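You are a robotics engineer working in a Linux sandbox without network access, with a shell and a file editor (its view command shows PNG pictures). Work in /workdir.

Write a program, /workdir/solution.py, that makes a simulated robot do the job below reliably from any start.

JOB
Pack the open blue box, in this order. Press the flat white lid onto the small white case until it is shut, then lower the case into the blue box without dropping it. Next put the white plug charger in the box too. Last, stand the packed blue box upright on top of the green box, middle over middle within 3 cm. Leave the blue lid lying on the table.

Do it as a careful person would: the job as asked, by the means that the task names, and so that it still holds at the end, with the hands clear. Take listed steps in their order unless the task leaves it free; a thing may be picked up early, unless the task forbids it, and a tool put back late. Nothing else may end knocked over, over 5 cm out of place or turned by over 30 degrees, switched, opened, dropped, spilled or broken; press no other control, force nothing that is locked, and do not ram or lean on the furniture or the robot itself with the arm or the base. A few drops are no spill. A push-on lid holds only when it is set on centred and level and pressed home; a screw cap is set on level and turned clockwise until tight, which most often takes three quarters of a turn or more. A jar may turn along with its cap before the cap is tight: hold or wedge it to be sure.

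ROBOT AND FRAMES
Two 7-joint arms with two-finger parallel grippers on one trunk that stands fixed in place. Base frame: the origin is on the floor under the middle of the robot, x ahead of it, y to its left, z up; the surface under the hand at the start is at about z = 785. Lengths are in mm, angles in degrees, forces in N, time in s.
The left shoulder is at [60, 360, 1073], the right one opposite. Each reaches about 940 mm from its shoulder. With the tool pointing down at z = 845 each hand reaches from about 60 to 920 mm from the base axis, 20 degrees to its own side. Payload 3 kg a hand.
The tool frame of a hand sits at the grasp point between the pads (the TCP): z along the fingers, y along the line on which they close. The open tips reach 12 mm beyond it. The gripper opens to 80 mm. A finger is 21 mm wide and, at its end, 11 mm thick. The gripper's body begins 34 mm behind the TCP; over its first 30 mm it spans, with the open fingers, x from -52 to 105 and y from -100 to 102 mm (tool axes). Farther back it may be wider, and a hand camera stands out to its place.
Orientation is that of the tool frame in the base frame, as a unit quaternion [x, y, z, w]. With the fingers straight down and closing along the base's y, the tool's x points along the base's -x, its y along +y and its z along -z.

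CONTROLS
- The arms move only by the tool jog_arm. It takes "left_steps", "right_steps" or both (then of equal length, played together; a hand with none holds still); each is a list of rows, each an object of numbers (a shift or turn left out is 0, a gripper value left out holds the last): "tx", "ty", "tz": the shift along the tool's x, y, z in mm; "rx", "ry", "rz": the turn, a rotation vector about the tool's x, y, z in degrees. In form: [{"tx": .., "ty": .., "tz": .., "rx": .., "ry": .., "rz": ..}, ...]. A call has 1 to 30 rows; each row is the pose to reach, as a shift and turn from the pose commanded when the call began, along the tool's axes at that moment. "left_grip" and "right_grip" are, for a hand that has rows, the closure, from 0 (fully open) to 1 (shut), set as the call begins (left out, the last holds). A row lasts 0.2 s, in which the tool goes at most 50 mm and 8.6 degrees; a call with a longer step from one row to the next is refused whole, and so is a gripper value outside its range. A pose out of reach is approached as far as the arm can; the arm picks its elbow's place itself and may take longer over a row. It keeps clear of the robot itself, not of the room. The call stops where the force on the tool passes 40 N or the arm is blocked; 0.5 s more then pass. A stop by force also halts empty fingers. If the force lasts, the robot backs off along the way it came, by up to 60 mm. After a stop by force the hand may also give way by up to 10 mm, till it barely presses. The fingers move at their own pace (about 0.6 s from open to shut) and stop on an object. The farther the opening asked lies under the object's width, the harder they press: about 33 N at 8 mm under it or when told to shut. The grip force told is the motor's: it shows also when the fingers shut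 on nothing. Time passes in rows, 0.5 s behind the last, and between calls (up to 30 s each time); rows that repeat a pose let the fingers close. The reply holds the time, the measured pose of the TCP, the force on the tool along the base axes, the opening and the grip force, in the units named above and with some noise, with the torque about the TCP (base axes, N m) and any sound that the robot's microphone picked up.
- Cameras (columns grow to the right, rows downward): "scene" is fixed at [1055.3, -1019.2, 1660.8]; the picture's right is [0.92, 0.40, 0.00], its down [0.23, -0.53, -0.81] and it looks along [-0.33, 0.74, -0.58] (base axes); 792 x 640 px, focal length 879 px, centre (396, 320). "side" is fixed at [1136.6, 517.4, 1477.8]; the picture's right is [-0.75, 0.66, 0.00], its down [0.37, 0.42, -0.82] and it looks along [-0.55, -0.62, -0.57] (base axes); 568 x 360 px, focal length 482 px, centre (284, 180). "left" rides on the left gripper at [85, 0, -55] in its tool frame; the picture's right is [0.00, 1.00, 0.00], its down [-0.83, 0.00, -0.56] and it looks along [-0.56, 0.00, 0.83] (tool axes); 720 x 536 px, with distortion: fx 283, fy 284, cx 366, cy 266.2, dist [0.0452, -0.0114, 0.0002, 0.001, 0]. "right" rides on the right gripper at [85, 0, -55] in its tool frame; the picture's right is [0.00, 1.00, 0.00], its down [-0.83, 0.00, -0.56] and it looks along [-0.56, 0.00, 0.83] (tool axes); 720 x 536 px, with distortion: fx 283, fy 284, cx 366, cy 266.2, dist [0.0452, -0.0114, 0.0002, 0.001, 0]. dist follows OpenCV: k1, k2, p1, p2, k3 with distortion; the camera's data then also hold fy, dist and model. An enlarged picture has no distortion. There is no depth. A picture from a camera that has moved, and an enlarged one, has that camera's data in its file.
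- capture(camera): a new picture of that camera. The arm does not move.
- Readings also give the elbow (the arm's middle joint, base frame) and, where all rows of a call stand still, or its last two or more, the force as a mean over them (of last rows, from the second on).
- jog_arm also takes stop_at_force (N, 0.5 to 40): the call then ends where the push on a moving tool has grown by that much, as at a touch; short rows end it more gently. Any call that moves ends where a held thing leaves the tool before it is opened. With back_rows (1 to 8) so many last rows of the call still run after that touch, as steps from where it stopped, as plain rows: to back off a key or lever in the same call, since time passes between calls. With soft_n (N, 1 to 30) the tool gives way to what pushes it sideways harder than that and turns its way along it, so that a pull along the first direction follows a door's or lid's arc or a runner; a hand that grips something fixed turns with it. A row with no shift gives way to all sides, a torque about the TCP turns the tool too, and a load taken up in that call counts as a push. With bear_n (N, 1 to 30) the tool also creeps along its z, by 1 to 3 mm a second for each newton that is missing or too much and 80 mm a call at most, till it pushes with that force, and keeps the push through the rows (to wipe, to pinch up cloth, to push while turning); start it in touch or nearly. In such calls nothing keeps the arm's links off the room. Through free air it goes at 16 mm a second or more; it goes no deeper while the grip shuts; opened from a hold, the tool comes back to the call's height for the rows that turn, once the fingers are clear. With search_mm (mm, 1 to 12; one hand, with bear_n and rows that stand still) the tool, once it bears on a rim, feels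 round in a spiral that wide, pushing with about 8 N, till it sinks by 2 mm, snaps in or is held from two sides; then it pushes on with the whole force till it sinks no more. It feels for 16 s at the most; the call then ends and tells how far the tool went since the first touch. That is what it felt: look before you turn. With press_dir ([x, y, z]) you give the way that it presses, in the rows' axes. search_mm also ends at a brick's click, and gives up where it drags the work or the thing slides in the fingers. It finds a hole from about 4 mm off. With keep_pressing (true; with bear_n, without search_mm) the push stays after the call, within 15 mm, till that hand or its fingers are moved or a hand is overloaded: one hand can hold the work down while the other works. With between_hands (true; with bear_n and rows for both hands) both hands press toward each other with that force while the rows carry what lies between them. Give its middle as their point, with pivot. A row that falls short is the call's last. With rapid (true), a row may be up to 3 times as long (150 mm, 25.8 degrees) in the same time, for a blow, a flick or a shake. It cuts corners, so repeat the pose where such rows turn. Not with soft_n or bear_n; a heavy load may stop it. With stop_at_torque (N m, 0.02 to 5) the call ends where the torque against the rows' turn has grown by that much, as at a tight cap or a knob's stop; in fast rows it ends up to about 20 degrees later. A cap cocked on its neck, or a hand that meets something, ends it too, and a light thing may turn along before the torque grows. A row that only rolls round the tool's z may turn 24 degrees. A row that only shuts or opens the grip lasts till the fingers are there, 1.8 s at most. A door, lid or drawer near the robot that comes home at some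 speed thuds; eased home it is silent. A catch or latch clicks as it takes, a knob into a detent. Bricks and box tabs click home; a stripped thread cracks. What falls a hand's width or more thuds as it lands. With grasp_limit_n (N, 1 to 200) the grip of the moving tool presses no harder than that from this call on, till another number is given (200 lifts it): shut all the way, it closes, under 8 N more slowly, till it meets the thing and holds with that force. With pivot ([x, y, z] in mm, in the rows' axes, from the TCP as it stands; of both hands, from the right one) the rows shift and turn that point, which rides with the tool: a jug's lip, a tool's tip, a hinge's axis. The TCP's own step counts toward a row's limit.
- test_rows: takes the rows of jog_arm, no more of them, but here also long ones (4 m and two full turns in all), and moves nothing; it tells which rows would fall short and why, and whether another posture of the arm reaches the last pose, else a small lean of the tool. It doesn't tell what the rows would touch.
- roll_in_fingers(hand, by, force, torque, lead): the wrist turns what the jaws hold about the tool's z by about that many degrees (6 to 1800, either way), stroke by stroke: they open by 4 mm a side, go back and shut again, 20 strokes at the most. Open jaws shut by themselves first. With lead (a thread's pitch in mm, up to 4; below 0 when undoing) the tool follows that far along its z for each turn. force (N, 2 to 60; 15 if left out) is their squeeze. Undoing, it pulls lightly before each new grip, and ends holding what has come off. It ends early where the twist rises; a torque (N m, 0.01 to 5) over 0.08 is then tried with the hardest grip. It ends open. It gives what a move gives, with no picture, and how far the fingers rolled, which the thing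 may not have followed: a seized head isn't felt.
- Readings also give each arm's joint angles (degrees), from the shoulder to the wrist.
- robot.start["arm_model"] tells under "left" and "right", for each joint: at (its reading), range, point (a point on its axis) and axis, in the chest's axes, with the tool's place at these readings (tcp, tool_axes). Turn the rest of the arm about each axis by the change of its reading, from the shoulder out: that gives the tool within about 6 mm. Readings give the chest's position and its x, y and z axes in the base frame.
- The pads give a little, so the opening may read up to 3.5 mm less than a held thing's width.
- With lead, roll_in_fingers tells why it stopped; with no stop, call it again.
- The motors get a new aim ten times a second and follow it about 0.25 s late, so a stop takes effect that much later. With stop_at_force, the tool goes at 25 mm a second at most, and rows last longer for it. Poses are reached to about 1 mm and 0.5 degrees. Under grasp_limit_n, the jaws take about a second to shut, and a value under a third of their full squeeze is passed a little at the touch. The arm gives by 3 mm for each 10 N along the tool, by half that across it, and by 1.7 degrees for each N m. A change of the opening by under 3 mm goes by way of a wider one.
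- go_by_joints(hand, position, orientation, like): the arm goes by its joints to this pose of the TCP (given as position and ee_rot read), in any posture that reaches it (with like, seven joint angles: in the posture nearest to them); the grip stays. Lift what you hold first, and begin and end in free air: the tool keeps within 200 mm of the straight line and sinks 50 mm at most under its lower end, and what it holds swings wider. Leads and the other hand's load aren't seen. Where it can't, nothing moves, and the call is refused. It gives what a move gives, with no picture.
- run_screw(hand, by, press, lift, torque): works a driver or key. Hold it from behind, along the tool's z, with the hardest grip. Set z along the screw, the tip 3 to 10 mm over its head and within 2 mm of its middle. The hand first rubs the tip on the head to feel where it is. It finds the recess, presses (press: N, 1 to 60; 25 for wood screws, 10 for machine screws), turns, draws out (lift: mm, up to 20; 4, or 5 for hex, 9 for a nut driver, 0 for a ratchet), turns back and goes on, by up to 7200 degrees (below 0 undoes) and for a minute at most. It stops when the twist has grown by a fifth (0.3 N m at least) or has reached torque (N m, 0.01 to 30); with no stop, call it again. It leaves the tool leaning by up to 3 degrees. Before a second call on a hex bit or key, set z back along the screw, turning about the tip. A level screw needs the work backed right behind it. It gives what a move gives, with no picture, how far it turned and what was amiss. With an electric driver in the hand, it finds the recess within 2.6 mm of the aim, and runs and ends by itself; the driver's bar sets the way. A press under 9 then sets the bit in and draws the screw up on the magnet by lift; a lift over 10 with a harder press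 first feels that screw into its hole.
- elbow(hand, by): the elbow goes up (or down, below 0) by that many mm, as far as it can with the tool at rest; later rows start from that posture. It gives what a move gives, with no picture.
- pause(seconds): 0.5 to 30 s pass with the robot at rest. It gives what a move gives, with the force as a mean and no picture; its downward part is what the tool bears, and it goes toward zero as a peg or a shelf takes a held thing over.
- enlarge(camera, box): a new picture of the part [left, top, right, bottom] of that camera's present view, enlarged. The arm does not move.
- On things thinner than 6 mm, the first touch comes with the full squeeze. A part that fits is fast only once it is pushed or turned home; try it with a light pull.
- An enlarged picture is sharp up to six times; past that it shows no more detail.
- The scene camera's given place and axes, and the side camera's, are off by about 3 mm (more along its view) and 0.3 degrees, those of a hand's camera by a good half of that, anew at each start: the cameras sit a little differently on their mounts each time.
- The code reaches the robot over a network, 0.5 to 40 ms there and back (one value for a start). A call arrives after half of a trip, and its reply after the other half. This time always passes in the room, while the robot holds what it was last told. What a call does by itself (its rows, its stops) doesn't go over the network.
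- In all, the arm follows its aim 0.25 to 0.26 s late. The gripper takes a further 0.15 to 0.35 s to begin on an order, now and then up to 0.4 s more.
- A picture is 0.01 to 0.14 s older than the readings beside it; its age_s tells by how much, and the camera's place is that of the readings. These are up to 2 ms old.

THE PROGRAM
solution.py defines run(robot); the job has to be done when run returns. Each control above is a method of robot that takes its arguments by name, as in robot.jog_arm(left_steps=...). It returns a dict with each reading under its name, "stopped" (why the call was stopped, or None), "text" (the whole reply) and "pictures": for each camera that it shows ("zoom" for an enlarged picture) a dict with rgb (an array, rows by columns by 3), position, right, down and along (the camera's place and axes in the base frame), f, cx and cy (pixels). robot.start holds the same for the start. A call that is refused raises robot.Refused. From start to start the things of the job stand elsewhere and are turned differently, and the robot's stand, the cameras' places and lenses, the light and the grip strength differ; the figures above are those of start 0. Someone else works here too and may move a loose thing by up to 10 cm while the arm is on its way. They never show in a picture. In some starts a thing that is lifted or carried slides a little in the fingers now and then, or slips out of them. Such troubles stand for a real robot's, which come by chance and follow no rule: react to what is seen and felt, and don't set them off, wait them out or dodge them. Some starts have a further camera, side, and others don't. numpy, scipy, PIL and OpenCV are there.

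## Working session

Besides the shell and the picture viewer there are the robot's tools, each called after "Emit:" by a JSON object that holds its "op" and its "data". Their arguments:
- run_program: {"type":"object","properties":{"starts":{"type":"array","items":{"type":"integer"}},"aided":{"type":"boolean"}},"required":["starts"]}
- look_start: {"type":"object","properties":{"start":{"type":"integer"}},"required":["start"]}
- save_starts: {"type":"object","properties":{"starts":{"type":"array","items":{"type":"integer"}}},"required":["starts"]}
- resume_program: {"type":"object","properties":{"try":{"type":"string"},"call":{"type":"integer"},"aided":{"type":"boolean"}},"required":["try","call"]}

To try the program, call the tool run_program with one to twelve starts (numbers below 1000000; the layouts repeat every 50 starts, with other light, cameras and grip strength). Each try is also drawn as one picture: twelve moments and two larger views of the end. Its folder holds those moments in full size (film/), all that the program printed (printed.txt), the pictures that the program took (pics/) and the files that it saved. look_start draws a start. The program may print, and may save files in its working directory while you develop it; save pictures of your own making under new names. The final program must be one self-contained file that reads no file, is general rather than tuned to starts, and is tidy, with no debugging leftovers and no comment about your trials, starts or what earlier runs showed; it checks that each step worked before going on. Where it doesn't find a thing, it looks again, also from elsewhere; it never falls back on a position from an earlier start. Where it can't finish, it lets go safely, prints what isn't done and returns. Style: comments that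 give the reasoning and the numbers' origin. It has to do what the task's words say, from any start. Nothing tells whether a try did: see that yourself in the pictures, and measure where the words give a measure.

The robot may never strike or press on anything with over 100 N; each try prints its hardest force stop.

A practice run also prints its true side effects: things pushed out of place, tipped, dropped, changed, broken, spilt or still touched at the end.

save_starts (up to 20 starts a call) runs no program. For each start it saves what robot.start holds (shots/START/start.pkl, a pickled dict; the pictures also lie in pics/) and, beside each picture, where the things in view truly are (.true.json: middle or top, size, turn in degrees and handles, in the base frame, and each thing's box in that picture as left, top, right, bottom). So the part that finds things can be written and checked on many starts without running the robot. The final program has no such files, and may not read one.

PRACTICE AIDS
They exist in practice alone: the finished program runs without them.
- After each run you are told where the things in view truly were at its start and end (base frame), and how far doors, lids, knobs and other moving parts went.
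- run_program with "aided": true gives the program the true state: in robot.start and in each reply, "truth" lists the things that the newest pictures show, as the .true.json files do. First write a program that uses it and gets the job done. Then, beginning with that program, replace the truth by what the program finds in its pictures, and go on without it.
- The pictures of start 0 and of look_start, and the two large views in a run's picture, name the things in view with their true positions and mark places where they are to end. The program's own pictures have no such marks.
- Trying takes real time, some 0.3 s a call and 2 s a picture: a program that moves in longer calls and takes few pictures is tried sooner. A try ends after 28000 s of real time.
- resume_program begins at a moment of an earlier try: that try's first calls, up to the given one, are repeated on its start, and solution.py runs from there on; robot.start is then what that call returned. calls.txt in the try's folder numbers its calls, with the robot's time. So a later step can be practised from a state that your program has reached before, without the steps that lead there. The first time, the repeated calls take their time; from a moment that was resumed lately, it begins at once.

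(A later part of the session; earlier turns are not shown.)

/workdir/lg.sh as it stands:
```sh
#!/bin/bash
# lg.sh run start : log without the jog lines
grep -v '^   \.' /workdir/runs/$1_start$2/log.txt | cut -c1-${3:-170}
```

```bash
cd /workdir; cat src/e_plan.py
```

```text
# ---------------------------------------------------------------------------- choosing moves

# tool: the tool's pose in the thing's frame.  width: of the thing.  opening: on the way down.
Grasp = namedtuple("Grasp", "cost tool width opening")
Move = namedtuple("Move", "cost name arm grasp place")        # place: the tool's pose at the release
BASES = {"lid": "case", "shut case": "box", "charger": "box", "box": "green box"}   # what goes where
MOVABLE = ("case", "shut case", "box", "charger", "lid")
SPARE = 22.0               # the fingers come down this much wider than a thing
RELEASE = 10.0             # and let go by opening this much
MARGIN = 3.0               # of room and of reach in a plan: close looks and poses are good to 2 mm
BARRED = 500.0             # no move with this cost is planned; one under way may still be finished


@functools.cache
def foot_points(name):
    """Points on the foot of the room that a thing takes, close enough to meet the box's wall."""
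    length, width, _ = KINDS[name].size
    return grid(np.linspace(-length / 2, length / 2, int(length / 7) + 2) + KINDS[name].ahead,
                np.linspace(-width / 2, width / 2, int(width / 7) + 2), [0])


def outside(points, name, pose):
    """How far each point is outside a thing, seen from above; below 0 within it."""
    kind, local = KINDS[name], (points - pose[:3, 3]) @ pose[:3, :3]
    return np.maximum(np.abs(local[..., 0] - kind.ahead) - kind.size[0] / 2,
                      np.abs(local[..., 1]) - kind.size[1] / 2)


def top_of(name, pose):
    return pose[2, 3] + KINDS[name].size[2]


def clearance(points, things):
    """About how near the points come to any thing; the box counts as four thin walls.

    All things stand on something, so what is clear here is clear all the way up.
    """
    least = np.inf
    for name, pose in things.items():
        level = outside(points, name, pose)
        if name == "box":
            level = np.abs(level + BOX_WALL / 2) - BOX_WALL / 2
        least = min(least, np.maximum(level, points[:, 2] - top_of(name, pose)).min())
    return least


def contents(things):
    return [name for name in ("shut case", "charger") if name in things and "box" in things
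            and outside(things[name][:3, 3], "box", things["box"]) < 0]


def without(things, *names):
    """The other things; what is in the box counts as part of it."""
    names += tuple(contents(things)) if "box" in names else ()
    return {name: pose for name, pose in things.items() if name not in names}


def shifted(things, name, pose):
    """The things after one has gone to a new pose, with whatever is in it."""
    if name not in things:
        return {**things, name: pose}
    motion = pose @ inv(things[name])
    return {**{other: motion @ old for other, old in things.items()}, **without(things, name)}


def tightness(room, ample):
    """A cost for having little room or reach left."""
    return max(0, 20 - 20 * room / ample) + BARRED * (room < MARGIN) if room >= 0 else np.inf


def burden(arm, tool, opening, things):
    """The cost of coming down to a pose.  High above it, the hand may stay 10 mm short."""
    cost = tightness(min(arm.slack(tool), arm.slack(moved(tool, z=TABLE + 200 - tool[2, 3])) + 10), 24)
    if cost == np.inf:
        return cost
    points = arm.body(tool, opening)
    if points[:, 2].min() < TABLE - 2:
        return np.inf
    near = {name: pose for name, pose in things.items() if apart(pose, tool) < 400}
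    crossing = max(0, -arm.side * tool[1, 3] - 100)           # into the other arm's half
    return cost + tightness(clearance(points, near), 12) + crossing / 10


def sink(lean):
    """How far the TCP can go below the rim of the box, with the hand's belly 4 mm above it."""
    return 23.3 * np.cos(np.radians(lean)) - 31 * abs(np.sin(np.radians(lean))) - 4


@functools.cache
def grasps(name, awkward):
    """The ways to take a thing, the best first.  A leaning hand reaches further, but costs more.

    The awkward ways only serve to bring a thing nearer: the hand leans further, or also
    sideways, or stands off to one side so that the far finger draws the thing in.
    """
    length, width, height = KINDS[name].size
    found = []
    for yaw in range(0, 360, 180 if name == "charger" else 90):           # never on the pins
        across = length if yaw % 180 else width
        if name == "box":                      # astride a wall, best the middle of a long one
            wall = (across - BOX_WALL) / 2
            found += [Grasp(2 * abs(lean) + abs(along) + (wall - 58) / 2, frame(yaw=yaw)
                            @ frame((along, side * wall, height - sink(lean)), pitch=lean) @ DOWN,
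                            BOX_WALL, BOX_WALL + SPARE)
                      for side, along, lean in grid((1, -1), (0, -25, 25), range(-20, 21, 10))]
            continue
        styles = [(lean, 0, 0, 0) for lean in range(-30, 31, 10)]
        if awkward:
            styles = grid(range(-55, 56, 5), (-1, 0, 1), (-1, 0, 1), (0,) if name == "lid" else (0, 10))
        for lean, along, side, roll in styles:
            flat = (width if yaw % 180 else length - 2 * KINDS[name].ahead) / 2 - 13      # of its face
            tool = frame((along * flat, side * (34 - across / 2), 0), pitch=lean, roll=-side * roll) @ DOWN
            opening = 80 if side else min(across + SPARE, 80)
            # The fingers reach 18 mm down a thing (12 down the shut case, which is to go deep
            # into the box), but keep 1.6 mm off the table.
            tips = max(height - (12 if name == "shut case" else 18), 1.6)
            tool[2, 3] = tips - apply(tool, np.vstack(finger_points(opening)))[:, 2].min()
            if side or not roll:
                found.append(Grasp(abs(lean) + 12 * abs(along) + 25 * abs(side) + 2 * roll,
                                   frame(yaw=yaw) @ tool, across, opening))
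    return sorted(found, key=lambda grasp: grasp.cost)


def picks(name, things, arms, awkward=False):
    """Yields the grasps that an arm can take where the thing is now, as (cost, arm, grasp)."""
    ways = grasps(name, awkward)
    tools = things[name] @ np.array([grasp.tool for grasp in ways])
    for i, hand in np.argwhere(np.array([arm.slack(tools) for arm in arms]).T >= MARGIN):
        arm, grasp, tool = arms[hand], ways[i], tools[i]
        cost = grasp.cost + burden(arm, tool, grasp.opening, things)
        if cost < BARRED:                      # a hand that is there already is preferred
            yield cost + min(apart(arm.pose, tool), 100) / 15 + angle(arm.pose, tool) / 20, arm, grasp


def places(name, things, grasp):
    """Where the job wants a thing: each as a cost and the tool's pose for this grasp."""
    base = things[BASES[name]]
    if name == "lid":
        goals = [(0, frame((0, 0, LID_SEAT), yaw)) for yaw in (0, 180)]
    elif name == "box":                        # squared with the green box if the wrist allows
        goals = [(25 * bool(yaw % 90), frame((0, 0, KINDS["green box"].size[2]), yaw))
                 for yaw in range(0, 360, 30)]
    elif name == "shut case":                  # lengthwise in one half of the box
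        goals = [(0, frame((x, 0, BOX_FLOOR), yaw)) for x in (35, -35) for yaw in (0, 180)]
    else:                                      # level, and as deep as the hand's belly allows
        lean = np.degrees(np.arccos(min(-grasp.tool[2, 2], 1)))
        z = KINDS["box"].size[2] - sink(lean) - grasp.tool[2, 3]
        goals = [(0, frame((x, 0, z), yaw)) for x in (-40, -30, -20, 20, 30, 40) for yaw in (0, 180)]
    return [(cost, base @ goal @ grasp.tool) for cost, goal in goals]


def best_place(name, arm, grasp, start, options, things):
    """The cheapest of the options for a thing that comes from the tool pose start: (cost, pose)."""
    best, others, twist = (np.inf, None), without(things, name), arm.wrist(start)[1]
    for cost, tool in options:
        cost += abs(arm.wrist(tool)[1] - twist) / 15
        if cost < best[0]:
            cost += burden(arm, tool, grasp.width + RELEASE, others)
        if cost < best[0]:
            goal = tool @ inv(grasp.tool)
            carriers = [BASES[name]] if name in ("lid", "box") and goal[2, 3] > TABLE + 30 else []
            cost += tightness(clearance(apply(goal, foot_points(name)), without(others, *carriers)), 12)
        if cost < best[0]:
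            best = (cost, tool)
    return best


def best_move(name, things, ways, options):
    """The cheapest pair of one of the ways to pick a thing up and one of its options(grasp)."""
    best, least = None, BARRED
    for cost, arm, grasp in ways:
        if cost < least:
            more, place = best_place(name, arm, grasp, things[name] @ grasp.tool, options(grasp), things)
            if cost + more < least:
                best, least = Move(cost + more, name, arm, grasp, place), cost + more
    return best


def job_move(name, things, arms):
    """The best move that takes a thing where the job wants it, or None."""
    return best_move(name, things, picks(name, things, arms), functools.partial(places, name, things))


def difficulty(name, things, arms):
    """The cost of the job's move.  If there is none, each thing that is wanting counts, so that
    half a remedy shows as a gain: a grasp, a way to put the thing down, a hold on it or its base."""
    move = job_move(name, things, arms)
    if move:
        return move.cost
    upright = [(0, arm, grasp) for arm in arms for grasp in grasps(name, False) if grasp.cost < 5]
    given = [any(picks(name, things, arms)),
             best_move(name, things, upright, functools.partial(places, name, things))]
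    given += [any(picks(other, things, arms, True)) for other in (name, BASES[name]) if other in MOVABLE]
    return BARRED * (1 + sum(not need for need in given))


def free_spots(name, things, arms, views):
    """Places on bare table for a thing, as (cost, x, y): near, roomy and in reach of both arms."""
    others, radius, found = without(things, name), np.hypot(*KINDS[name].size[:2]) / 2, []
    for x, y in grid(range(340, 821, 40), range(-360, 361, 40)):
        disc = np.vstack([ring(2 * r, 2 * r, r, TABLE) for r in (radius / 3, radius)]) + (x, y, 0)
        room = clearance(disc, others)
        wood = np.max([view.at("wood", disc) for view in views], axis=0) > 0.5
        own = outside(disc, name, things[name]) < 15
        if room > 10 and (wood | own).mean() > 0.9:
            # An upright hand reaches 800 mm from its shoulder.
            beyond = sum(max(0, np.hypot(*(arm.shoulder[:2] - (x, y))) - 740) for arm in arms)
            found.append((apart(frame((x, y, 0)), things[name]) / 8 + max(0, 110 - room) / 2
                          + beyond / (8 if name == "box" else 2), x, y))
    return sorted(found)[:25]


def moves_aside(name, things, ways, spots):
    """Yields moves that set a thing down at the free spots, turned each way."""
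    for (cost, x, y), yaw in itertools.product(spots, range(0, 180, 30)):
        move = best_move(name, things, ways, lambda grasp: [
            (cost, frame((x, y, TABLE), yaw + half) @ grasp.tool) for half in (0, 180)])
        if move:
            yield move


def helping_move(name, things, arms, views):
    """A move of one of the job's own things that brings this one's move nearer, or None."""
    now = difficulty(name, things, arms)
    best, least = None, now
    for helper in MOVABLE:
        if helper not in things or helper in contents(things) or least < BARRED:
            continue
        # Of another thing, ask first whether it would help at all to have it out of the way.
        if helper not in (name, BASES[name]) and difficulty(name, without(things, helper), arms) >= now:
            continue
        ways = sorted(itertools.islice(picks(helper, things, arms, True), 40), key=lambda way: way[0])[:8]
        moves, good = moves_aside(helper, things, ways, free_spots(helper, things, arms, views)), 0
        for move in itertools.islice(moves, 60):
            cost = difficulty(name, shifted(things, helper, move.place @ inv(move.grasp.tool)), arms)
            if move.cost + cost < least:
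                best, least = move, move.cost + cost
            good += cost < now
            if good >= (10 if least < BARRED else 30):
                break
    return best
```

```bash
cd /workdir; cat src/f_look.py src/z_dev.py
```

```text
# ---------------------------------------------------------------------------- looking

class Eyes:
    """The cameras, and where they have shown the things to be."""

    def __init__(self, robot, arms):
        self.robot, self.arms = robot, {arm.hand: arm for arm in arms}
        self.things = {}                       # name: pose; for a load, where it was taken from
        self.views = {}                        # the newest whole picture of each camera
        self.mounts = {}                       # a hand's camera in its tool frame
        self.too_high = dict.fromkeys(self.arms, 0.0)         # by how much that camera sees things so
        for camera, picture in robot.start["pictures"].items():
            self.views[camera] = View(picture, None, self.hiders(camera))
            if camera in self.arms:
                self.mounts[camera] = Camera(picture).carried(inv(self.arms[camera].pose))

    def hiders(self, camera):
        return [part for hand, arm in self.arms.items() for part in arm.hiders(hand == camera)]

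    def put(self, name, pose):
        self.things = shifted(self.things, name, pose)

    def capture(self, cameras):
        for camera in cameras:
            picture = self.robot.capture(camera=camera)["pictures"][camera]
            self.views[camera] = View(picture, self.views[camera].wood, self.hiders(camera))
        return [self.views[camera] for camera in cameras]

    def zoom(self, camera, name, pose, hiders):
        """An enlarged picture of a thing and the 25 mm round it."""
        place = self.mounts[camera].carried(self.arms[camera].pose) if camera in self.arms else self.views[camera]
        points = apply(pose, KINDS[name].outline)[:, None] + 25 * np.vstack([np.eye(3), -np.eye(3)])
        reply = self.robot.enlarge(camera=camera, box=place.box_round(points.reshape(-1, 3)))
        return View(reply["pictures"]["zoom"], self.views[camera].wood, hiders)

    def measure(self, name, arm):
        """Measures a thing from close by with a hand's camera; tells whether it is still there."""
        guess, hiders = self.things[name], self.hiders(arm.hand)
        if arm.load:
            hiders.append(cover(arm.load, arm.held()))
        view = self.zoom(arm.hand, name, guess, hiders)
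        if name == "box":
            pose = fit(name, guess, [view])
            good, shown = match(name, pose, view)
            if good < 0.75 or shown < 0.3:
                return False
        else:
            pose, edges = standing(name, guess, view)
            if edges < SURE:
                return False
            # Its height is known better than it is seen, so the difference is the camera's.
            self.too_high[arm.hand] = pose[2, 3] - guess[2, 3]
            pose = pins_forward(pose, view) if name == "charger" else pose
        self.put(name, moved(pose, z=guess[2, 3] - pose[2, 3]))
        return True

    def check_hold(self, arm, name):
        """Measures how a white thing sits in the hand now; tells whether it shows there."""
        guess = moved(arm.held(), z=self.too_high[arm.hand])
        play = IN_HAND @ np.kron(np.eye(2), arm.pose[:3, :3].T)
        guesses = [guess] + [nudged(guess, sign * play[way]) for way in (2, 4, 0) for sign in (1, -1)]
        pose, edges = best_refined(name, guesses, self.zoom(arm.hand, name, guess, ()), play)
        if edges > SURE:
            arm.grasp = arm.grasp._replace(tool=inv(moved(pose, z=-self.too_high[arm.hand])) @ arm.pose)
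        return edges > SURE

    def in_box(self, name, arm):
        """About where a white thing lies in the box, seen from above; None if it is not in there."""
        box = self.things["box"]
        others = [cover(other, self.things[other]) for other in contents(self.things) if other != name]
        view = self.zoom(arm.hand, "box", box, self.hiders(arm.hand) + others)
        mouth = np.zeros_like(view.open)
        view.fill(mouth, apply(box, BOX_RIM * (0.9, 0.9, 1)), 1)
        view.open *= mouth
        for pixel, pixels in sorted(view.blobs("pale"), key=lambda blob: -blob[1]):
            point = view.on_level(pixel, box[2, 3] + KINDS[name].size[2])
            # The charger's smallest face has 860 square mm, and half of it may be hidden.
            if point is not None and pixels * (view.depth(point) / view.f) ** 2 > 430:
                return frame((point[0], point[1], box[2, 3] + BOX_FLOOR), heading(box[:, 0]))
        return None

    def search(self, name, others, rivals=()):
        """Seeks a thing in the newest pictures, on the table or on another thing; tells if found."""
        views = list(self.views.values())
        found = [pose for pose in candidates(name, views) if all(
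            outside(pose[:3, 3], *other) > 0 for other in others.items())]
        found = [pose for pose in found if agreement(name, pose, views) > 0.1]
        for support in ("green box", "box lid"):
            if name in MOVABLE and support in others:
                found += [pose for pose in candidates(name, views, top_of(support, others[support]))
                          if outside(pose[:3, 3], support, others[support]) < 0
                          and agreement(name, pose, views) > 0.1]
        found = sorted(found, key=lambda pose: -agreement(name, pose, views))[:4]
        if name == "lid" and "case" in others:
            found.append(moved(others["case"], z=LID_SEAT + 2))
        for pose in found:
            pose = self.identified(name, pose, rivals) if KINDS[name].colour == "white" else pose
            if pose is not None:
                self.put(name, pose)
                return True
        return False

    def identified(self, name, guess, rivals):
        """The small white things look much alike from afar: compares them in enlarged pictures."""
        for camera in sorted(self.views, key=lambda c: -np.prod(match(name, guess, self.views[c])))[:2]:
            view = self.zoom(camera, name, guess, self.hiders(camera))
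            pose, edges = standing(name, guess, view)
            if edges > SURE and match(name, pose, view)[1] > 0.5 and all(
                    standing(rival, pose, view)[1] < edges for rival in rivals):
                pose = pins_forward(pose, view) if name == "charger" else pose
                return moved(pose, z=guess[2, 3] - pose[2, 3])
        return None

    def survey(self, names):
        """Checks that things are where they were, seeks the others; returns those not found."""
        views = list(self.views.values())
        gone = [name for name in names
                if name not in self.things or agreement(name, self.things[name], views) < 0.3]
        for name in list(gone):
            rivals = {"lid": ["charger"], "charger": ["lid"]}.get(name, [])
            if self.search(name, without(self.things, *gone), [other for other in rivals if other in gone]):
                gone.remove(name)
        return gone

    def find_bystanders(self):
        """The things that are only to be kept clear of.  The stop button leads to its grey box."""
        self.search("box lid", self.things)
        if self.search("button", self.things):
            self.put("button box", fit("button box", self.things["button"], list(self.views.values()), True))


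# ---------------------------------------------------------------------------- development harness
import time as _time
np.set_printoptions(precision=1, suppress=True, linewidth=200)
cv2.setNumThreads(1)
_TRUE, _N, _LINES, _ARMS = {}, [0, 0], [], []
_NAMES = {'lid': 'small case lid', 'case': 'small case', 'shut case': 'small case', 'charger': 'plug charger', 'box': 'blue', 'green box': 'green'}
def _note(reply):
    for t in reply.get('truth', []):
        n = t['name']
        if n == 'box': n = 'blue' if t['size'][0] < 130 else 'green'
        _TRUE[n] = t
def _fmt(a):
    if isinstance(a, np.ndarray) and a.shape == (4, 4):
        return '(%.1f %.1f %.1f y%.1f t%.0f)' % (*a[:3, 3], heading(a[:, 1]) - 90, np.degrees(np.arccos(min(1, abs(a[2, 2])))))
    if isinstance(a, (float, np.floating)): return '%.2f' % a
    return str(a)
def _true(name):
    t = _TRUE.get(_NAMES.get(name))
    if not t: return ''
    x, y, z = t['centre']; yaw = t['yaw']
    if name == 'charger': x -= 9 * np.cos(np.radians(yaw)); y -= 9 * np.sin(np.radians(yaw))
    return 'TRUE(%.0f %.0f %.0f y%.0f t%.0f)' % (x, y, t['foot_top_z'][0], yaw + 90 * (name == 'box'), t['tilt'])
def log(*a):
    _LINES.append('%d %.0fs ' % tuple(_N) + ' '.join(map(_fmt, a)) + ' ' + (_true(a[1]) if len(a) > 1 and isinstance(a[1], str) else ''))
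_print = print
def print(*a):
    log('SAY', *map(str, a)); _print(*a)
class _Spy:
    def __init__(s, robot): s.robot = robot; s.start = robot.start; s.Refused = robot.Refused; _note(robot.start)
    def __getattr__(s, k):
        def call(**kw):
            r = getattr(s.robot, k)(**kw); _N[0] += 1; _N[1] = r.get('time', _N[1]); _note(r)
            if k == 'jog_arm':
                h = 'left' if 'left_steps' in kw else 'right'
                tr = {n[-4:]: (t['centre'], t['yaw'], t['tilt']) for n, t in _TRUE.items() if n in _NAMES.values() and np.linalg.norm(np.subtract(t['centre'], r[h + '_position'])) < 110}
                _LINES.append('   .%d %s %s o%.1f F%s n%d %s %s %s' % (_N[0], h[0], np.array(r[h + '_position']), r[h + '_opening'], np.array(r[h + '_contact_force']), len(kw[h + '_steps']), r.get('heard') or '', (r['stopped'] or '').replace('the force on the tool changed by as much as was asked','F').replace('the commanded pose now lies','cmd')[:200], tr))
            return r
        return call
def _wrap(owner, name, after):
    f = owner[name] if isinstance(owner, dict) else getattr(owner, name)
    def g(*a, **k):
        r = f(*a, **k); after(r, *a, **k); return r
    if isinstance(owner, dict): owner[name] = g
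    else: setattr(owner, name, g)
_G, _E = globals(), [0]
_wrap(_G, 'best_refined', lambda r, *a: _E.__setitem__(0, r[1]))
_wrap(Eyes, 'measure', lambda r, e, n, a: log('measure', n, a.hand, e.things[n], r, _E[0] if n != 'box' else '', e.too_high[a.hand]))
_ch = Eyes.check_hold
def _check_hold(e, a, n):
    g = a.held(); r = _ch(e, a, n); log('in hand', n, a.hand, a.held(), r, _E[0], (a.held() - g)[:3, 3] @ a.pose[:3, :3], angle(g, a.held())); return r
Eyes.check_hold = _check_hold
_wrap(Eyes, 'identified', lambda r, e, n, g, rv: log('identified', n, g, r, _E[0]))
_wrap(Eyes, 'survey', lambda r, e, n: log('survey', 'missing', r, [(k, round(float(agreement(k, e.things[k], list(e.views.values()))), 2)) for k in n if k in e.things]))
_wrap(Eyes, 'in_box', lambda r, e, n, a: log('in box', n, r))
_wrap(Job, 'take', lambda r, j, m: log('closed' if r else 'replan', m.name, m.arm.hand, m.arm.pose, m.arm.opening, 'cost %.0f' % m.cost))
_wrap(Job, 'press_home', lambda r, j, a: log('press', 'lid', a.pose, r))
_wrap(Job, 'both_boxes', lambda r, j, g, c: (log('both', 'box', r, 'guess', g, agreement('box', r, [j.eyes.views[k] for k in c])), log('both', 'green box', j.things['green box'], agreement('green box', j.things['green box'], [j.eyes.views[k] for k in c]))))
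_lo = Arm.lower
def _lower(a, tool, beyond=0.0, force=3.0):
    r = _lo(a, tool, beyond, force)
    if a.load and (beyond or a.pose[2, 3] < 880): log('lowered', a.load, a.pose, (a.pose - tool)[:3, 3], r)
    return r
Arm.lower = _lower
_run = run
def run(robot):
    t = _time.process_time()
    try:
        _run(_Spy(robot))
    finally:
        log('END cpu %.0f' % (_time.process_time() - t))
        open('log.txt', 'w').write('\n'.join(_LINES) + '\n')
```

```bash
cd /workdir; cat src/g_job.py
```

```text
# ---------------------------------------------------------------------------- the job

STEPS = {"lid": "press the lid onto the case", "shut case": "lower the case into the blue box",
         "charger": "put the charger in the blue box", "box": "stand the blue box on the green box"}
OVER = 25.0                # hand and load pass this far over things: a load may have slid down
CENTRED = 15.0             # half of what the job allows; the other half is for the cameras
PATIENCE = 12              # setbacks before the job is given up


class Job:
    def __init__(self, robot):
        self.robot, self.arms = robot, [Arm(robot, hand) for hand in ("left", "right")]
        self.eyes = Eyes(robot, self.arms)
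        self.shut = False

    @property
    def things(self):
        return self.eyes.things

    def pending(self):
        """The things that have yet to go to their places, in the job's order."""
        box, green, packed = self.things.get("box"), self.things.get("green box"), contents(self.things)
        stacked = (box is not None and green is not None and box[2, 3] > TABLE + 40
                   and apart(box, green) < CENTRED)
        done = (self.shut, "shut case" in packed, "charger" in packed, stacked)
        return [name for name, is_done in zip(STEPS, done) if not is_done]

    def loose(self):
        """The job's things that are neither in the box nor in a hand."""
        names = ["green box", "box"] + (["shut case"] if self.shut else ["case", "lid"]) + ["charger"]
        return [name for name in names if name not in contents(self.things) + [arm.load for arm in self.arms]]

    # ---- moving things

    def travel(self, arm, tool):
        """Up, across at the least height that clears everything on the way, and down to a pose."""
        things, level = without(self.things, arm.load), TABLE
        for pose in [arm.aim] + arm.path(arm.aim, tool, 25):
            points = arm.body(pose, arm.opening)
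            if arm.load:
                points = np.vstack([points, apply(pose @ inv(arm.grasp.tool), foot_points(arm.load))])
            # A load stays low.  An empty hand clears even the box, which someone may have moved.
            floor = np.full(len(points), TABLE + (15 if arm.load else 85))
            for name, other in things.items():
                floor = np.maximum(floor, top_of(name, other) * (outside(points, name, other) < 20))
            level = max(level, pose[2, 3] + (floor - points[:, 2]).max() + OVER)
        step = 25 if arm.load else 45
        if level > arm.aim[2, 3] + 1:
            arm.go(moved(arm.aim, z=level - arm.aim[2, 3]), step)
        arm.go(moved(tool, z=max(level - tool[2, 3], 0)), step)
        if level > tool[2, 3] + 1 and arm.lower(tool):
            raise Setback(f"the {arm.hand} hand met something on its way down")

    def rest(self, arms):
        for arm in arms:
            if np.linalg.norm((arm.pose - arm.rest)[:3, 3]) > 20:
                self.travel(arm, arm.rest)

    def take(self, move):
        """Looks at a thing from close by and grips it; False if the move must be planned anew."""
        name, arm, grasp = move.name, move.arm, move.grasp
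        self.rest(other for other in self.arms if other is not arm)
        planned = self.things[name] @ grasp.tool
        arm.open_to(grasp.opening)
        self.travel(arm, moved(planned, z=60))
        if not self.eyes.measure(name, arm):
            raise Setback(f"the {name} is not where it was")
        pose = self.things[name]
        tool = min((pose @ frame(yaw=half) @ grasp.tool for half in (0, 180)), key=lambda t: angle(t, planned))
        if (apart(tool, planned) > 20 or angle(tool, planned) > 20
                or burden(arm, tool, grasp.opening, self.things) == np.inf):
            return False
        arm.go(moved(tool, z=40))
        if arm.lower(tool):
            raise Setback(f"the fingers met something on their way to the {name}")
        arm.open_to(0)
        if abs(arm.opening - grasp.width) > 3.5:              # the pads give by that much at most
            arm.open_to(grasp.opening)
            raise Setback(f"the fingers missed the {name}")
        if name != "box":                      # the fingers have drawn it to their middle
            pose = moved(pose, *(tool[:2, 1] * (tool[:2, 1] @ (tool - pose)[:2, 3])))
        arm.load, arm.grasp = name, grasp._replace(tool=inv(pose) @ tool)
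        return True

    def fetch(self, name):
        """Grips a thing so that it can go to its place, and returns the arm that holds it.

        Where reach or room do not allow that, one of the job's own things is shifted first.
        """
        for _ in range(10):
            direct = job_move(name, self.things, self.arms)
            move = direct or helping_move(name, self.things, self.arms, list(self.eyes.views.values()))
            if move is None:
                break
            if self.take(move):
                if direct:
                    return move.arm
                self.set_down(move.arm, move.place)
        raise Setback(f"no way was found to move the {name}")

    def place(self, arm):
        """The tool's pose that brings the load where the job wants it, by all that is known now."""
        options = places(arm.load, self.things, arm.grasp)
        tool = best_place(arm.load, arm, arm.grasp, arm.pose, options, self.things)[1]
        if tool is None:
            raise Setback(f"the {arm.load} cannot go to its place as it is held")
        return tool

    def let_go(self, arm, level):
        """Opens and withdraws, and notes that the load now stands on this level."""
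        name, pose, arm.load = arm.load, arm.held(), None
        self.eyes.put(name, frame((pose[0, 3], pose[1, 3], level), heading(pose[:, 0])))
        arm.open_to(arm.opening + RELEASE)
        arm.go(moved(arm.aim, z=60))

    def set_down(self, arm, tool):
        """Stands the load on the table, and lets go only once the table bears it."""
        name = arm.load
        self.travel(arm, moved(tool, z=OVER))
        if not arm.lower(tool, beyond=8):
            arm.lower(moved(arm.aim, z=TABLE + 12 - arm.aim[2, 3]))
        self.let_go(arm, TABLE)
        self.eyes.measure(name, arm)

    def put_down(self, arm):
        """Stands the load on a free spot, or else where it came from."""
        name, views = arm.load, self.eyes.capture(list(self.eyes.views))
        self.eyes.survey(self.loose())
        options = [(cost, frame((x, y, TABLE), yaw) @ arm.grasp.tool)
                   for cost, x, y in free_spots(name, self.things, self.arms, views) for yaw in range(0, 360, 30)]
        tool = best_place(name, arm, arm.grasp, arm.pose, options, self.things)[1]
        self.set_down(arm, self.things[name] @ arm.grasp.tool if tool is None else tool)

    def look_into_box(self, name, arms):
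        """Brings a hand's camera over the box; gives the thing's pose in there, or None."""
        box = self.things["box"]
        # 45 mm past the middle and 95 over the rim, the camera has the whole floor in its view.
        ways = [(arm, box @ frame((0, 0, 192), yaw, lean) @ DOWN @ frame((-45, 0, 0)))
                for arm in arms for yaw in (0, 90, 180, 270) for lean in (0, 15, -15)]
        arm, tool = min(ways, key=lambda way: angle(way[0].pose, way[1]) + 10 * max(0, -way[0].slack(way[1])))
        self.rest(other for other in self.arms if other is not arm)
        self.travel(arm, tool)
        self.eyes.measure("box", arm)
        return self.eyes.in_box(name, arm)

    # ---- the steps

    def shut_case(self):
        """The lid goes over the rim only within 1.5 mm, so lid and case are measured from one
        place by one camera, whose errors then cancel.  On the rim it stays 4.5 mm too high."""
        arm = self.fetch("lid")
        for offset in (0, 0, 1, -1, 1.5, -1.5):               # along the camera's view, which is least sure
            tool = self.place(arm)
            back = -tool[:2, 0] / np.hypot(*tool[:2, 0])
            self.travel(arm, moved(tool, *(15 * back), 55))   # from here the lid hides little of the case
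            if not self.eyes.measure("case", arm):
                raise Setback("the case is not where it was")
            if not self.eyes.check_hold(arm, "lid"):
                raise Setback("the lid does not show in the hand")
            tool = moved(self.place(arm), *(offset * back))
            arm.go(moved(tool, z=12))
            arm.lower(tool, beyond=4, force=2)
            if arm.pose[2, 3] < tool[2, 3] + 2.3 and self.press_home(arm):
                self.shut = True
                arm.load, arm.grasp = "shut case", arm.grasp._replace(tool=frame((0, 0, LID_HOME)) @ arm.grasp.tool)
                self.eyes.things = without(self.things, "lid", "case")
                return self.let_go(arm, TABLE)
        raise Setback("the lid does not go onto the case")

    def press_home(self, arm):
        """Presses the lid till it snaps, at 10 to 15 N; if no snap is heard, tries it with a pull."""
        if "snap" in arm.heard or any("snap" in arm.press(force) for force in (15, 25, 35)):
            return True
        seat, grasp = arm.aim, arm.grasp
        arm.go(moved(seat, z=15))
        arm.grasp = grasp._replace(tool=frame((0, 0, LID_HOME)) @ grasp.tool)
        fast = self.eyes.check_hold(arm, "shut case")
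        arm.grasp = grasp
        return fast and arm.lower(seat, beyond=4)

    def pack(self, name):
        """Lowers the case till it stands.  The hand is wider than the box, so the charger can
        only be let go with the hand just over the rim."""
        arm = self.fetch(name)
        tool, box = self.place(arm), self.things["box"]
        hang = tool[2, 3] - (tool @ inv(arm.grasp.tool))[2, 3]
        self.travel(arm, moved(tool, *(box - tool)[:2, 3], top_of("box", box) + 30 + hang - tool[2, 3]))
        if not self.eyes.check_hold(arm, name):
            raise Setback(f"the {name} does not show in the hand")
        if not self.eyes.measure("box", arm):
            raise Setback("the box is not where it was")
        tool = self.place(arm)
        arm.go(moved(tool, z=arm.aim[2, 3] - tool[2, 3]), 25)
        touched = arm.lower(tool, beyond=6 if name == "shut case" else 0)
        if arm.pose[2, 3] > tool[2, 3] + 8 or (name == "shut case" and not touched):
            raise Setback(f"the {name} did not come down in the box")
        taken_from = self.things[name]
        self.let_go(arm, box[2, 3] + BOX_FLOOR)
        if self.look_into_box(name, [arm]) is None:
            self.eyes.put(name, taken_from)
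            raise Setback(f"the {name} does not show in the box")

    def stack(self):
        """Both boxes are measured by the same cameras, before and after the blue one is set down."""
        arm = self.fetch("box")
        self.travel(arm, moved(self.place(arm), z=OVER))
        box = self.both_boxes(arm.held(), [camera for camera in self.eyes.views if camera != arm.hand])
        arm.grasp = arm.grasp._replace(tool=inv(box) @ arm.pose)
        tool = self.place(arm)
        self.travel(arm, moved(tool, z=OVER))
        if not arm.lower(tool, beyond=8):
            raise Setback("the green box does not bear the blue one")
        self.let_go(arm, top_of("green box", self.things["green box"]))
        self.rest(self.arms)
        self.eyes.put("box", self.both_boxes(self.things["box"], list(self.eyes.views)))
        if "box" in self.pending():
            raise Setback("the blue box is off the green one's middle")

    def both_boxes(self, guess, cameras):
        """Measures the green box anew, and returns the pose of the blue one near a guess."""
        views = self.eyes.capture(cameras)
        green, box = fit("green box", self.things["green box"], views), fit("box", guess, views)
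        for name, pose in (("green box", green), ("box", box)):
            if agreement(name, pose, views) < 0.15:
                raise Setback(f"the {name} is not where it should be")
        self.eyes.put("green box", green)
        return box

    # ---- going on after a setback

    def clear_hands(self):
        for arm in self.arms:
            if arm.load:
                arm.open_to(0)                 # a stop may have halted fingers that have lost it
                self.put_down(arm)
        self.rest(self.arms)

    def take_stock(self):
        """Finds all loose things: from where the cameras are, in the box, and from other places."""
        missing = self.eyes.survey(self.loose())
        for name in ("shut case", "charger"):
            if name in missing and self.shut and "box" not in missing:
                pose = self.look_into_box(name, self.arms)
                if pose is not None:
                    self.eyes.put(name, pose)
                    missing.remove(name)
        for (x, y, yaw), arm in itertools.product(((720, 150, 0), (420, 150, 0), (650, 300, -100)), self.arms):
            if missing:
                self.rest(other for other in self.arms if other is not arm)
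                self.travel(arm, frame((x, y * arm.side, 1080), yaw * arm.side) @ DOWN)
                self.eyes.capture(list(self.eyes.views))
                missing = self.eyes.survey(missing)
        self.eyes.find_bystanders()
        if missing:
            raise Setback("not found: " + ", ".join(missing))

    def run(self):
        for attempt in range(PATIENCE + 1):
            try:
                if attempt:
                    self.clear_hands()
                    self.eyes.capture(list(self.eyes.views))
                if attempt < PATIENCE:
                    self.take_stock()
                    while self.pending():
                        name = self.pending()[0]
                        {"lid": self.shut_case, "box": self.stack}.get(name, lambda: self.pack(name))()
                break
            except (Setback, self.robot.Refused) as trouble:
                print("Setback:", trouble)
        print("Not done: " + "; ".join(STEPS[name] for name in self.pending()) if self.pending() else "Done.")


def run(robot):
    Job(robot).run()
```

```bash
cd /workdir; ./lg.sh 016 0 200; echo; ./lg.sh 016 9 200
```

```text
1 0s identified case (872.4 -47.7 785.0 y-120.0 t0) (873.2 -49.1 785.0 y-126.2 t0) 0.95 TRUE(873 -48 785 y-126 t0)
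2 0s identified lid (869.1 77.2 785.0 y-268.5 t0) (866.2 78.9 785.0 y-269.5 t0) 0.30 
3 0s identified charger (886.2 -307.3 785.0 y-260.2 t0) (886.7 -310.6 785.0 y-257.5 t0) 0.99 TRUE(886 -304 785 y103 t0)
3 0s survey missing [] [('green box', 1.66), ('box', 2.1), ('case', 1.52), ('lid', 1.42), ('charger', 1.01)] 
8 35s measure case right (869.2 -50.8 785.0 y-125.9 t0) True 0.89 1.63 TRUE(873 -48 785 y-126 t0)
11 40s closed case right (868.5 -50.4 853.1 y54.3 t40) 33.50 cost 84 TRUE(872 -47 785 y-126 t1)
14 47s lowered case (700.5 0.7 879.3 y59.7 t40) [0.5 0.7 0.4] False TRUE(703 5 811 y-120 t1)
15 50s lowered case (699.6 0.3 852.9 y60.1 t40) [-0.4  0.3 -1. ] True TRUE(702 4 785 y-120 t1)
18 53s measure case right (699.1 1.1 785.0 y-119.5 t0) True 0.88 1.72 TRUE(703 4 785 y-120 t0)
24 66s measure lid left (867.6 77.7 785.0 y-269.5 t0) True 1.00 0.51 TRUE(870 78 785 y90 t0)
27 71s closed lid left (867.3 78.1 801.8 y0.6 t30) 57.30 cost 46 TRUE(870 78 785 y90 t0)
30 75s measure case left (700.1 4.1 785.0 y-119.5 t0) True 0.97 0.91 TRUE(703 4 785 y-120 t0)
31 75s in hand lid left (710.9 -5.8 906.4 y60.3 t0) False 0.53 [0. 0. 0.] 0.00 TRUE(713 -8 907 y60 t0)
31 75s SAY Setback: the lid does not show in the hand 
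36 77s survey missing [] [('green box', 1.05), ('box', 2.15), ('case', 1.23), ('charger', 0.78)] 
38 84s lowered lid (460.8 -79.4 826.9 y-60.0 t30) [ 0.8  0.6 -0.3] False TRUE(462 -82 810 y29 t0)
39 87s lowered lid (460.2 -80.1 801.7 y-60.0 t30) [ 0.2 -0.1 -0.5] True TRUE(462 -82 785 y30 t0)
42 90s measure lid left (459.7 -81.9 785.0 y30.1 t0) True 1.00 0.96 TRUE(462 -82 785 y30 t0)
49 96s survey missing [] [('green box', 1.95), ('box', 1.57), ('case', 1.08), ('lid', 1.48), ('charger', 0.78)] 
54 106s measure lid left (459.7 -81.8 785.0 y29.8 t0) True 1.00 1.69 TRUE(462 -82 785 y30 t0)
57 111s closed lid left (460.4 -82.4 798.5 y-60.1 t0) 57.70 cost 14 TRUE(461 -83 785 y30 t0)
60 115s measure case left (700.8 3.7 785.0 y-119.6 t0) True 0.96 1.51 TRUE(703 4 785 y-120 t0)
61 115s in hand lid left (711.1 -4.0 909.7 y60.4 t0) True 0.92 [ 0.7 -0.6  0.1] 0.27 TRUE(713 -4 910 y60 t0)
63 119s lowered lid (703.2 4.2 865.2 y-29.7 t0) [1.5 0.4 0. ] True TRUE(704 4 851 y60 t1)
65 123s press lid (703.0 4.9 863.6 y-29.7 t0) True TRUE(704 5 850 y60 t1)
72 135s measure shut case right (700.7 3.2 785.0 y60.3 t0) True 1.00 4.52 TRUE(703 5 785 y-120 t0)
75 140s closed shut case right (701.8 3.8 858.6 y60.3 t0) 40.40 cost 33 TRUE(703 5 785 y-120 t0)
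78 144s in hand shut case right (748.4 -240.5 912.8 y7.0 t1) True 0.92 [ 1.3 -0.2 -1.5] 0.21 TRUE(752 -241 913 y-173 t0)
79 144s measure box right (749.5 -236.7 785.0 y6.8 t0) True  4.52 TRUE(751 -238 785 y187 t0)
81 153s lowered shut case (784.9 -232.5 862.2 y6.5 t0) [-0.4 -0.2 -0.3] True TRUE(786 -232 789 y-173 t0)
85 157s measure box right (750.4 -237.6 785.0 y6.8 t0) True  4.52 TRUE(751 -238 785 y187 t0)
86 157s in box shut case (778.6 -232.8 789.0 y6.8 t0) TRUE(786 -232 789 y-173 t0)
90 172s measure charger right (884.7 -307.9 785.0 y-257.4 t0) True 0.99 3.42 TRUE(886 -304 785 y103 t0)
93 178s closed charger right (872.0 -319.6 812.5 y-261.0 t22) 35.20 cost 164 TRUE(871 -302 785 y98 t1)
96 187s lowered charger (640.7 -38.6 840.0 y56.6 t22) [-0.9  1.2  1. ] False TRUE(652 -25 812 y56 t0)
97 190s lowered charger (641.5 -40.4 812.6 y56.6 t22) [-0.1 -0.6 -1.4] True TRUE(653 -27 785 y56 t0)
100 193s measure charger right (648.6 -30.2 785.0 y55.9 t0) True 1.00 3.67 TRUE(653 -27 785 y56 t0)
105 200s measure charger right (649.5 -29.1 785.0 y55.8 t0) True 1.00 4.63 TRUE(653 -27 785 y56 t0)
108 205s closed charger right (650.1 -29.1 803.4 y55.8 t0) 35.30 cost 30 TRUE(652 -26 785 y56 t0)
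111 209s in hand charger right (747.8 -238.8 910.8 y6.8 t1) True 0.99 [1.1 0.1 0.3] 0.38 TRUE(752 -239 910 y7 t0)
112 209s measure box right (749.5 -237.6 785.0 y6.8 t0) True  4.63 TRUE(751 -238 785 y187 t0)
114 214s lowered charger (712.1 -242.2 861.8 y6.8 t0) [ 1.3  0.1 -1.1] False TRUE(715 -242 843 y7 t0)
118 218s measure box right (751.4 -236.7 785.0 y6.8 t0) True  4.63 TRUE(751 -238 785 y187 t0)
119 218s in box charger (711.7 -242.2 789.0 y6.8 t0) TRUE(716 -242 789 y7 t0)
122 221s measure box right (748.5 -233.8 785.0 y8.2 t0) True  4.63 TRUE(751 -238 785 y187 t0)
125 226s closed box right (757.6 -291.3 862.9 y8.3 t0) 5.00 cost 21 TRUE(749 -234 785 y188 t0)
130 233s both box (555.7 167.4 887.8 y34.3 t0) guess (557.6 169.3 887.8 y35.0 t0) 0.74 TRUE(557 169 887 y215 t1)
130 233s both green box (560.2 166.9 785.0 y34.5 t0) 0.99 TRUE(562 169 785 y-145 t0)
132 237s lowered box (596.2 121.1 942.0 y35.5 t0) [ 0.6 -0.4  0.3] True TRUE(562 168 864 y216 t0)
140 245s both box (558.7 167.3 864.0 y34.0 t0) guess (560.6 166.4 864.0 y34.8 t0) 1.22 TRUE(562 168 864 y216 t0)
140 245s both green box (560.2 166.9 785.0 y34.5 t0) 1.11 TRUE(562 169 785 y-145 t0)
140 245s SAY Done. 
140 245s END cpu 39 

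1 0s identified case (637.3 -41.9 785.0 y-234.0 t0) (637.9 -39.0 785.0 y-234.9 t0) 0.99 TRUE(636 -41 785 y-54 t0)
2 0s identified lid (881.4 143.6 785.0 y-269.2 t0) (882.2 142.8 785.0 y-269.9 t0) 0.44 TRUE(878 150 785 y90 t0)
3 0s identified charger (863.8 -155.7 785.0 y-243.0 t0) (864.7 -156.2 785.0 y-64.2 t0) 0.95 TRUE(860 -151 785 y-64 t0)
3 0s survey missing [] [('green box', 1.42), ('box', 1.51), ('case', 1.49), ('lid', 1.34), ('charger', 1.41)] 
8 40s measure lid left (877.5 151.4 785.0 y-269.9 t0) True 1.00 1.91 TRUE(878 150 785 y90 t0)
11 44s closed lid left (877.1 152.2 801.9 y0.4 t30) 57.10 cost 47 TRUE(878 152 785 y90 t0)
14 49s measure case left (635.6 -40.1 785.0 y-233.9 t0) True 1.00 1.69 TRUE(636 -41 785 y-54 t0)
15 49s in hand lid left (650.1 -30.4 905.3 y-235.0 t0) False 0.70 [0. 0. 0.] 0.00 TRUE(650 -30 905 y124 t0)
15 49s SAY Setback: the lid does not show in the hand 
20 51s survey missing [] [('green box', 0.56), ('box', 1.51), ('case', 1.28), ('charger', 1.39)] 
22 58s lowered lid (499.8 -120.6 828.4 y0.1 t30) [-0.2 -0.6  1.2] False TRUE(500 -121 811 y90 t0)
23 60s lowered lid (501.0 -119.8 802.4 y0.0 t30) [1.  0.2 0.2] True TRUE(502 -120 785 y90 t0)
26 63s measure lid left (502.0 -118.1 785.0 y-269.5 t0) True 1.00 1.19 TRUE(502 -120 785 y90 t0)
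32 68s survey missing [] [('green box', 1.47), ('box', 1.51), ('case', 1.1), ('lid', 1.42), ('charger', 1.38)] 
36 77s measure lid right (501.0 -119.8 785.0 y89.5 t0) True 1.00 0.42 TRUE(502 -120 785 y90 t0)
38 81s SAY Setback: the fingers met something on their way to the lid 
44 85s survey missing [] [('green box', 1.48), ('box', 1.51), ('case', 1.09), ('lid', 1.46), ('charger', 1.39)] 
48 92s measure lid right (501.0 -120.1 785.0 y89.5 t0) True 1.00 0.39 TRUE(502 -120 785 y90 t0)
50 96s SAY Setback: the fingers met something on their way to the lid 
57 100s survey missing [] [('green box', 1.47), ('box', 1.51), ('case', 1.05), ('lid', 1.45), ('charger', 1.37)] 
61 108s measure lid right (500.8 -120.1 785.0 y89.5 t0) True 1.00 0.21 TRUE(502 -120 785 y90 t0)
64 113s closed lid right (501.0 -119.6 797.6 y-0.2 t0) 57.30 cost 16 TRUE(502 -120 785 y90 t0)
67 117s measure case right (636.3 -41.9 785.0 y-233.8 t0) True 0.97 0.16 TRUE(636 -41 785 y-54 t0)
68 117s in hand lid right (649.8 -33.7 906.5 y-233.9 t0) True 0.93 [ 0.1 -1.2 -0.1] 0.49 TRUE(650 -33 907 y126 t0)
70 121s lowered lid (636.1 -41.8 864.7 y36.1 t0) [ 0.3 -1.  -0.3] True TRUE(636 -41 852 y126 t0)
72 124s press lid (635.5 -41.5 863.5 y36.2 t0) True TRUE(636 -41 850 y126 t0)
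77 132s measure shut case right (638.2 -41.8 785.0 y-234.2 t0) True 1.00 0.75 TRUE(635 -41 785 y-54 t0)
80 137s closed shut case right (639.1 -42.3 859.8 y-234.0 t0) 40.50 cost 32 TRUE(637 -40 785 y-54 t0)
83 142s in hand shut case right (667.2 -357.6 911.7 y32.6 t0) True 0.93 [-2.9 -0.8  0.1] 0.49 TRUE(667 -357 912 y-147 t0)
84 142s measure box right (664.7 -356.0 785.0 y32.2 t0) True  0.75 TRUE(663 -355 785 y213 t0)
86 150s lowered shut case (631.4 -377.0 864.2 y32.2 t1) [-0.4 -1.   0.1] True TRUE(634 -375 789 y-147 t1)
90 154s measure box right (662.8 -356.0 785.0 y32.2 t0) True  0.75 TRUE(663 -355 785 y213 t0)
91 154s in box shut case (630.8 -378.8 789.0 y32.2 t0) TRUE(634 -375 789 y-147 t0)
95 167s measure charger right (862.4 -151.4 785.0 y-64.4 t0) True 0.95 0.95 TRUE(860 -151 785 y-64 t0)
98 173s closed charger right (847.7 -157.6 812.2 y-244.6 t10) 35.10 cost 107 TRUE(849 -156 785 y-65 t0)
101 179s lowered charger (565.1 -152.3 837.0 y60.2 t10) [-1.  -0.3  0.3] False TRUE(568 -152 810 y-120 t0)
102 181s lowered charger (567.3 -151.6 812.3 y60.1 t10) [1.2 0.4 0.6] True TRUE(570 -151 785 y-120 t0)
105 184s measure charger right (570.4 -152.9 785.0 y-120.2 t0) True 0.96 1.05 TRUE(570 -152 785 y-120 t0)
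110 190s measure charger right (570.6 -153.0 785.0 y-120.2 t0) True 0.95 0.89 TRUE(570 -152 785 y-120 t0)
113 196s closed charger right (570.1 -153.4 801.4 y59.8 t0) 35.10 cost 25 TRUE(570 -152 785 y-120 t0)
116 200s in hand charger right (664.6 -357.8 915.0 y-147.8 t0) True 0.94 [-0.4 -0.9 -2.1] 0.39 TRUE(665 -356 914 y-148 t0)
117 200s measure box right (664.7 -356.0 785.0 y32.2 t0) True  0.89 TRUE(663 -355 785 y213 t0)
119 204s lowered charger (697.6 -334.4 863.3 y32.2 t0) [-0.  -0.2  0.4] False TRUE(699 -334 847 y-148 t0)
123 208s measure box right (663.8 -356.0 785.0 y32.2 t0) True  0.89 TRUE(663 -355 785 y213 t0)
124 208s in box charger (696.0 -336.9 789.0 y32.2 t0) TRUE(699 -333 789 y-148 t0)
127 211s measure box right (664.7 -355.0 785.0 y33.0 t0) True  0.89 TRUE(663 -355 785 y213 t0)
130 216s closed box right (696.7 -403.9 862.2 y33.0 t0) 5.20 cost 18 TRUE(664 -356 785 y213 t0)
136 223s both box (543.0 98.5 888.9 y78.8 t0) guess (538.3 106.1 888.9 y78.1 t0) 0.43 TRUE(537 105 889 y258 t0)
136 223s both green box (538.8 100.9 785.0 y76.5 t0) 0.95 TRUE(536 106 785 y168 t0)
138 227s lowered box (591.4 94.2 941.5 y75.7 t0) [ 0.8 -0.2 -0.2] True TRUE(534 107 864 y256 t0)
145 233s both box (538.7 101.5 864.0 y73.5 t0) guess (539.6 100.5 864.0 y76.5 t0) 1.05 TRUE(534 107 864 y256 t0)
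145 233s both green box (538.8 101.9 785.0 y75.8 t0) 1.08 TRUE(536 106 785 y168 t0)
145 233s SAY Done. 
145 233s END cpu 47 
```

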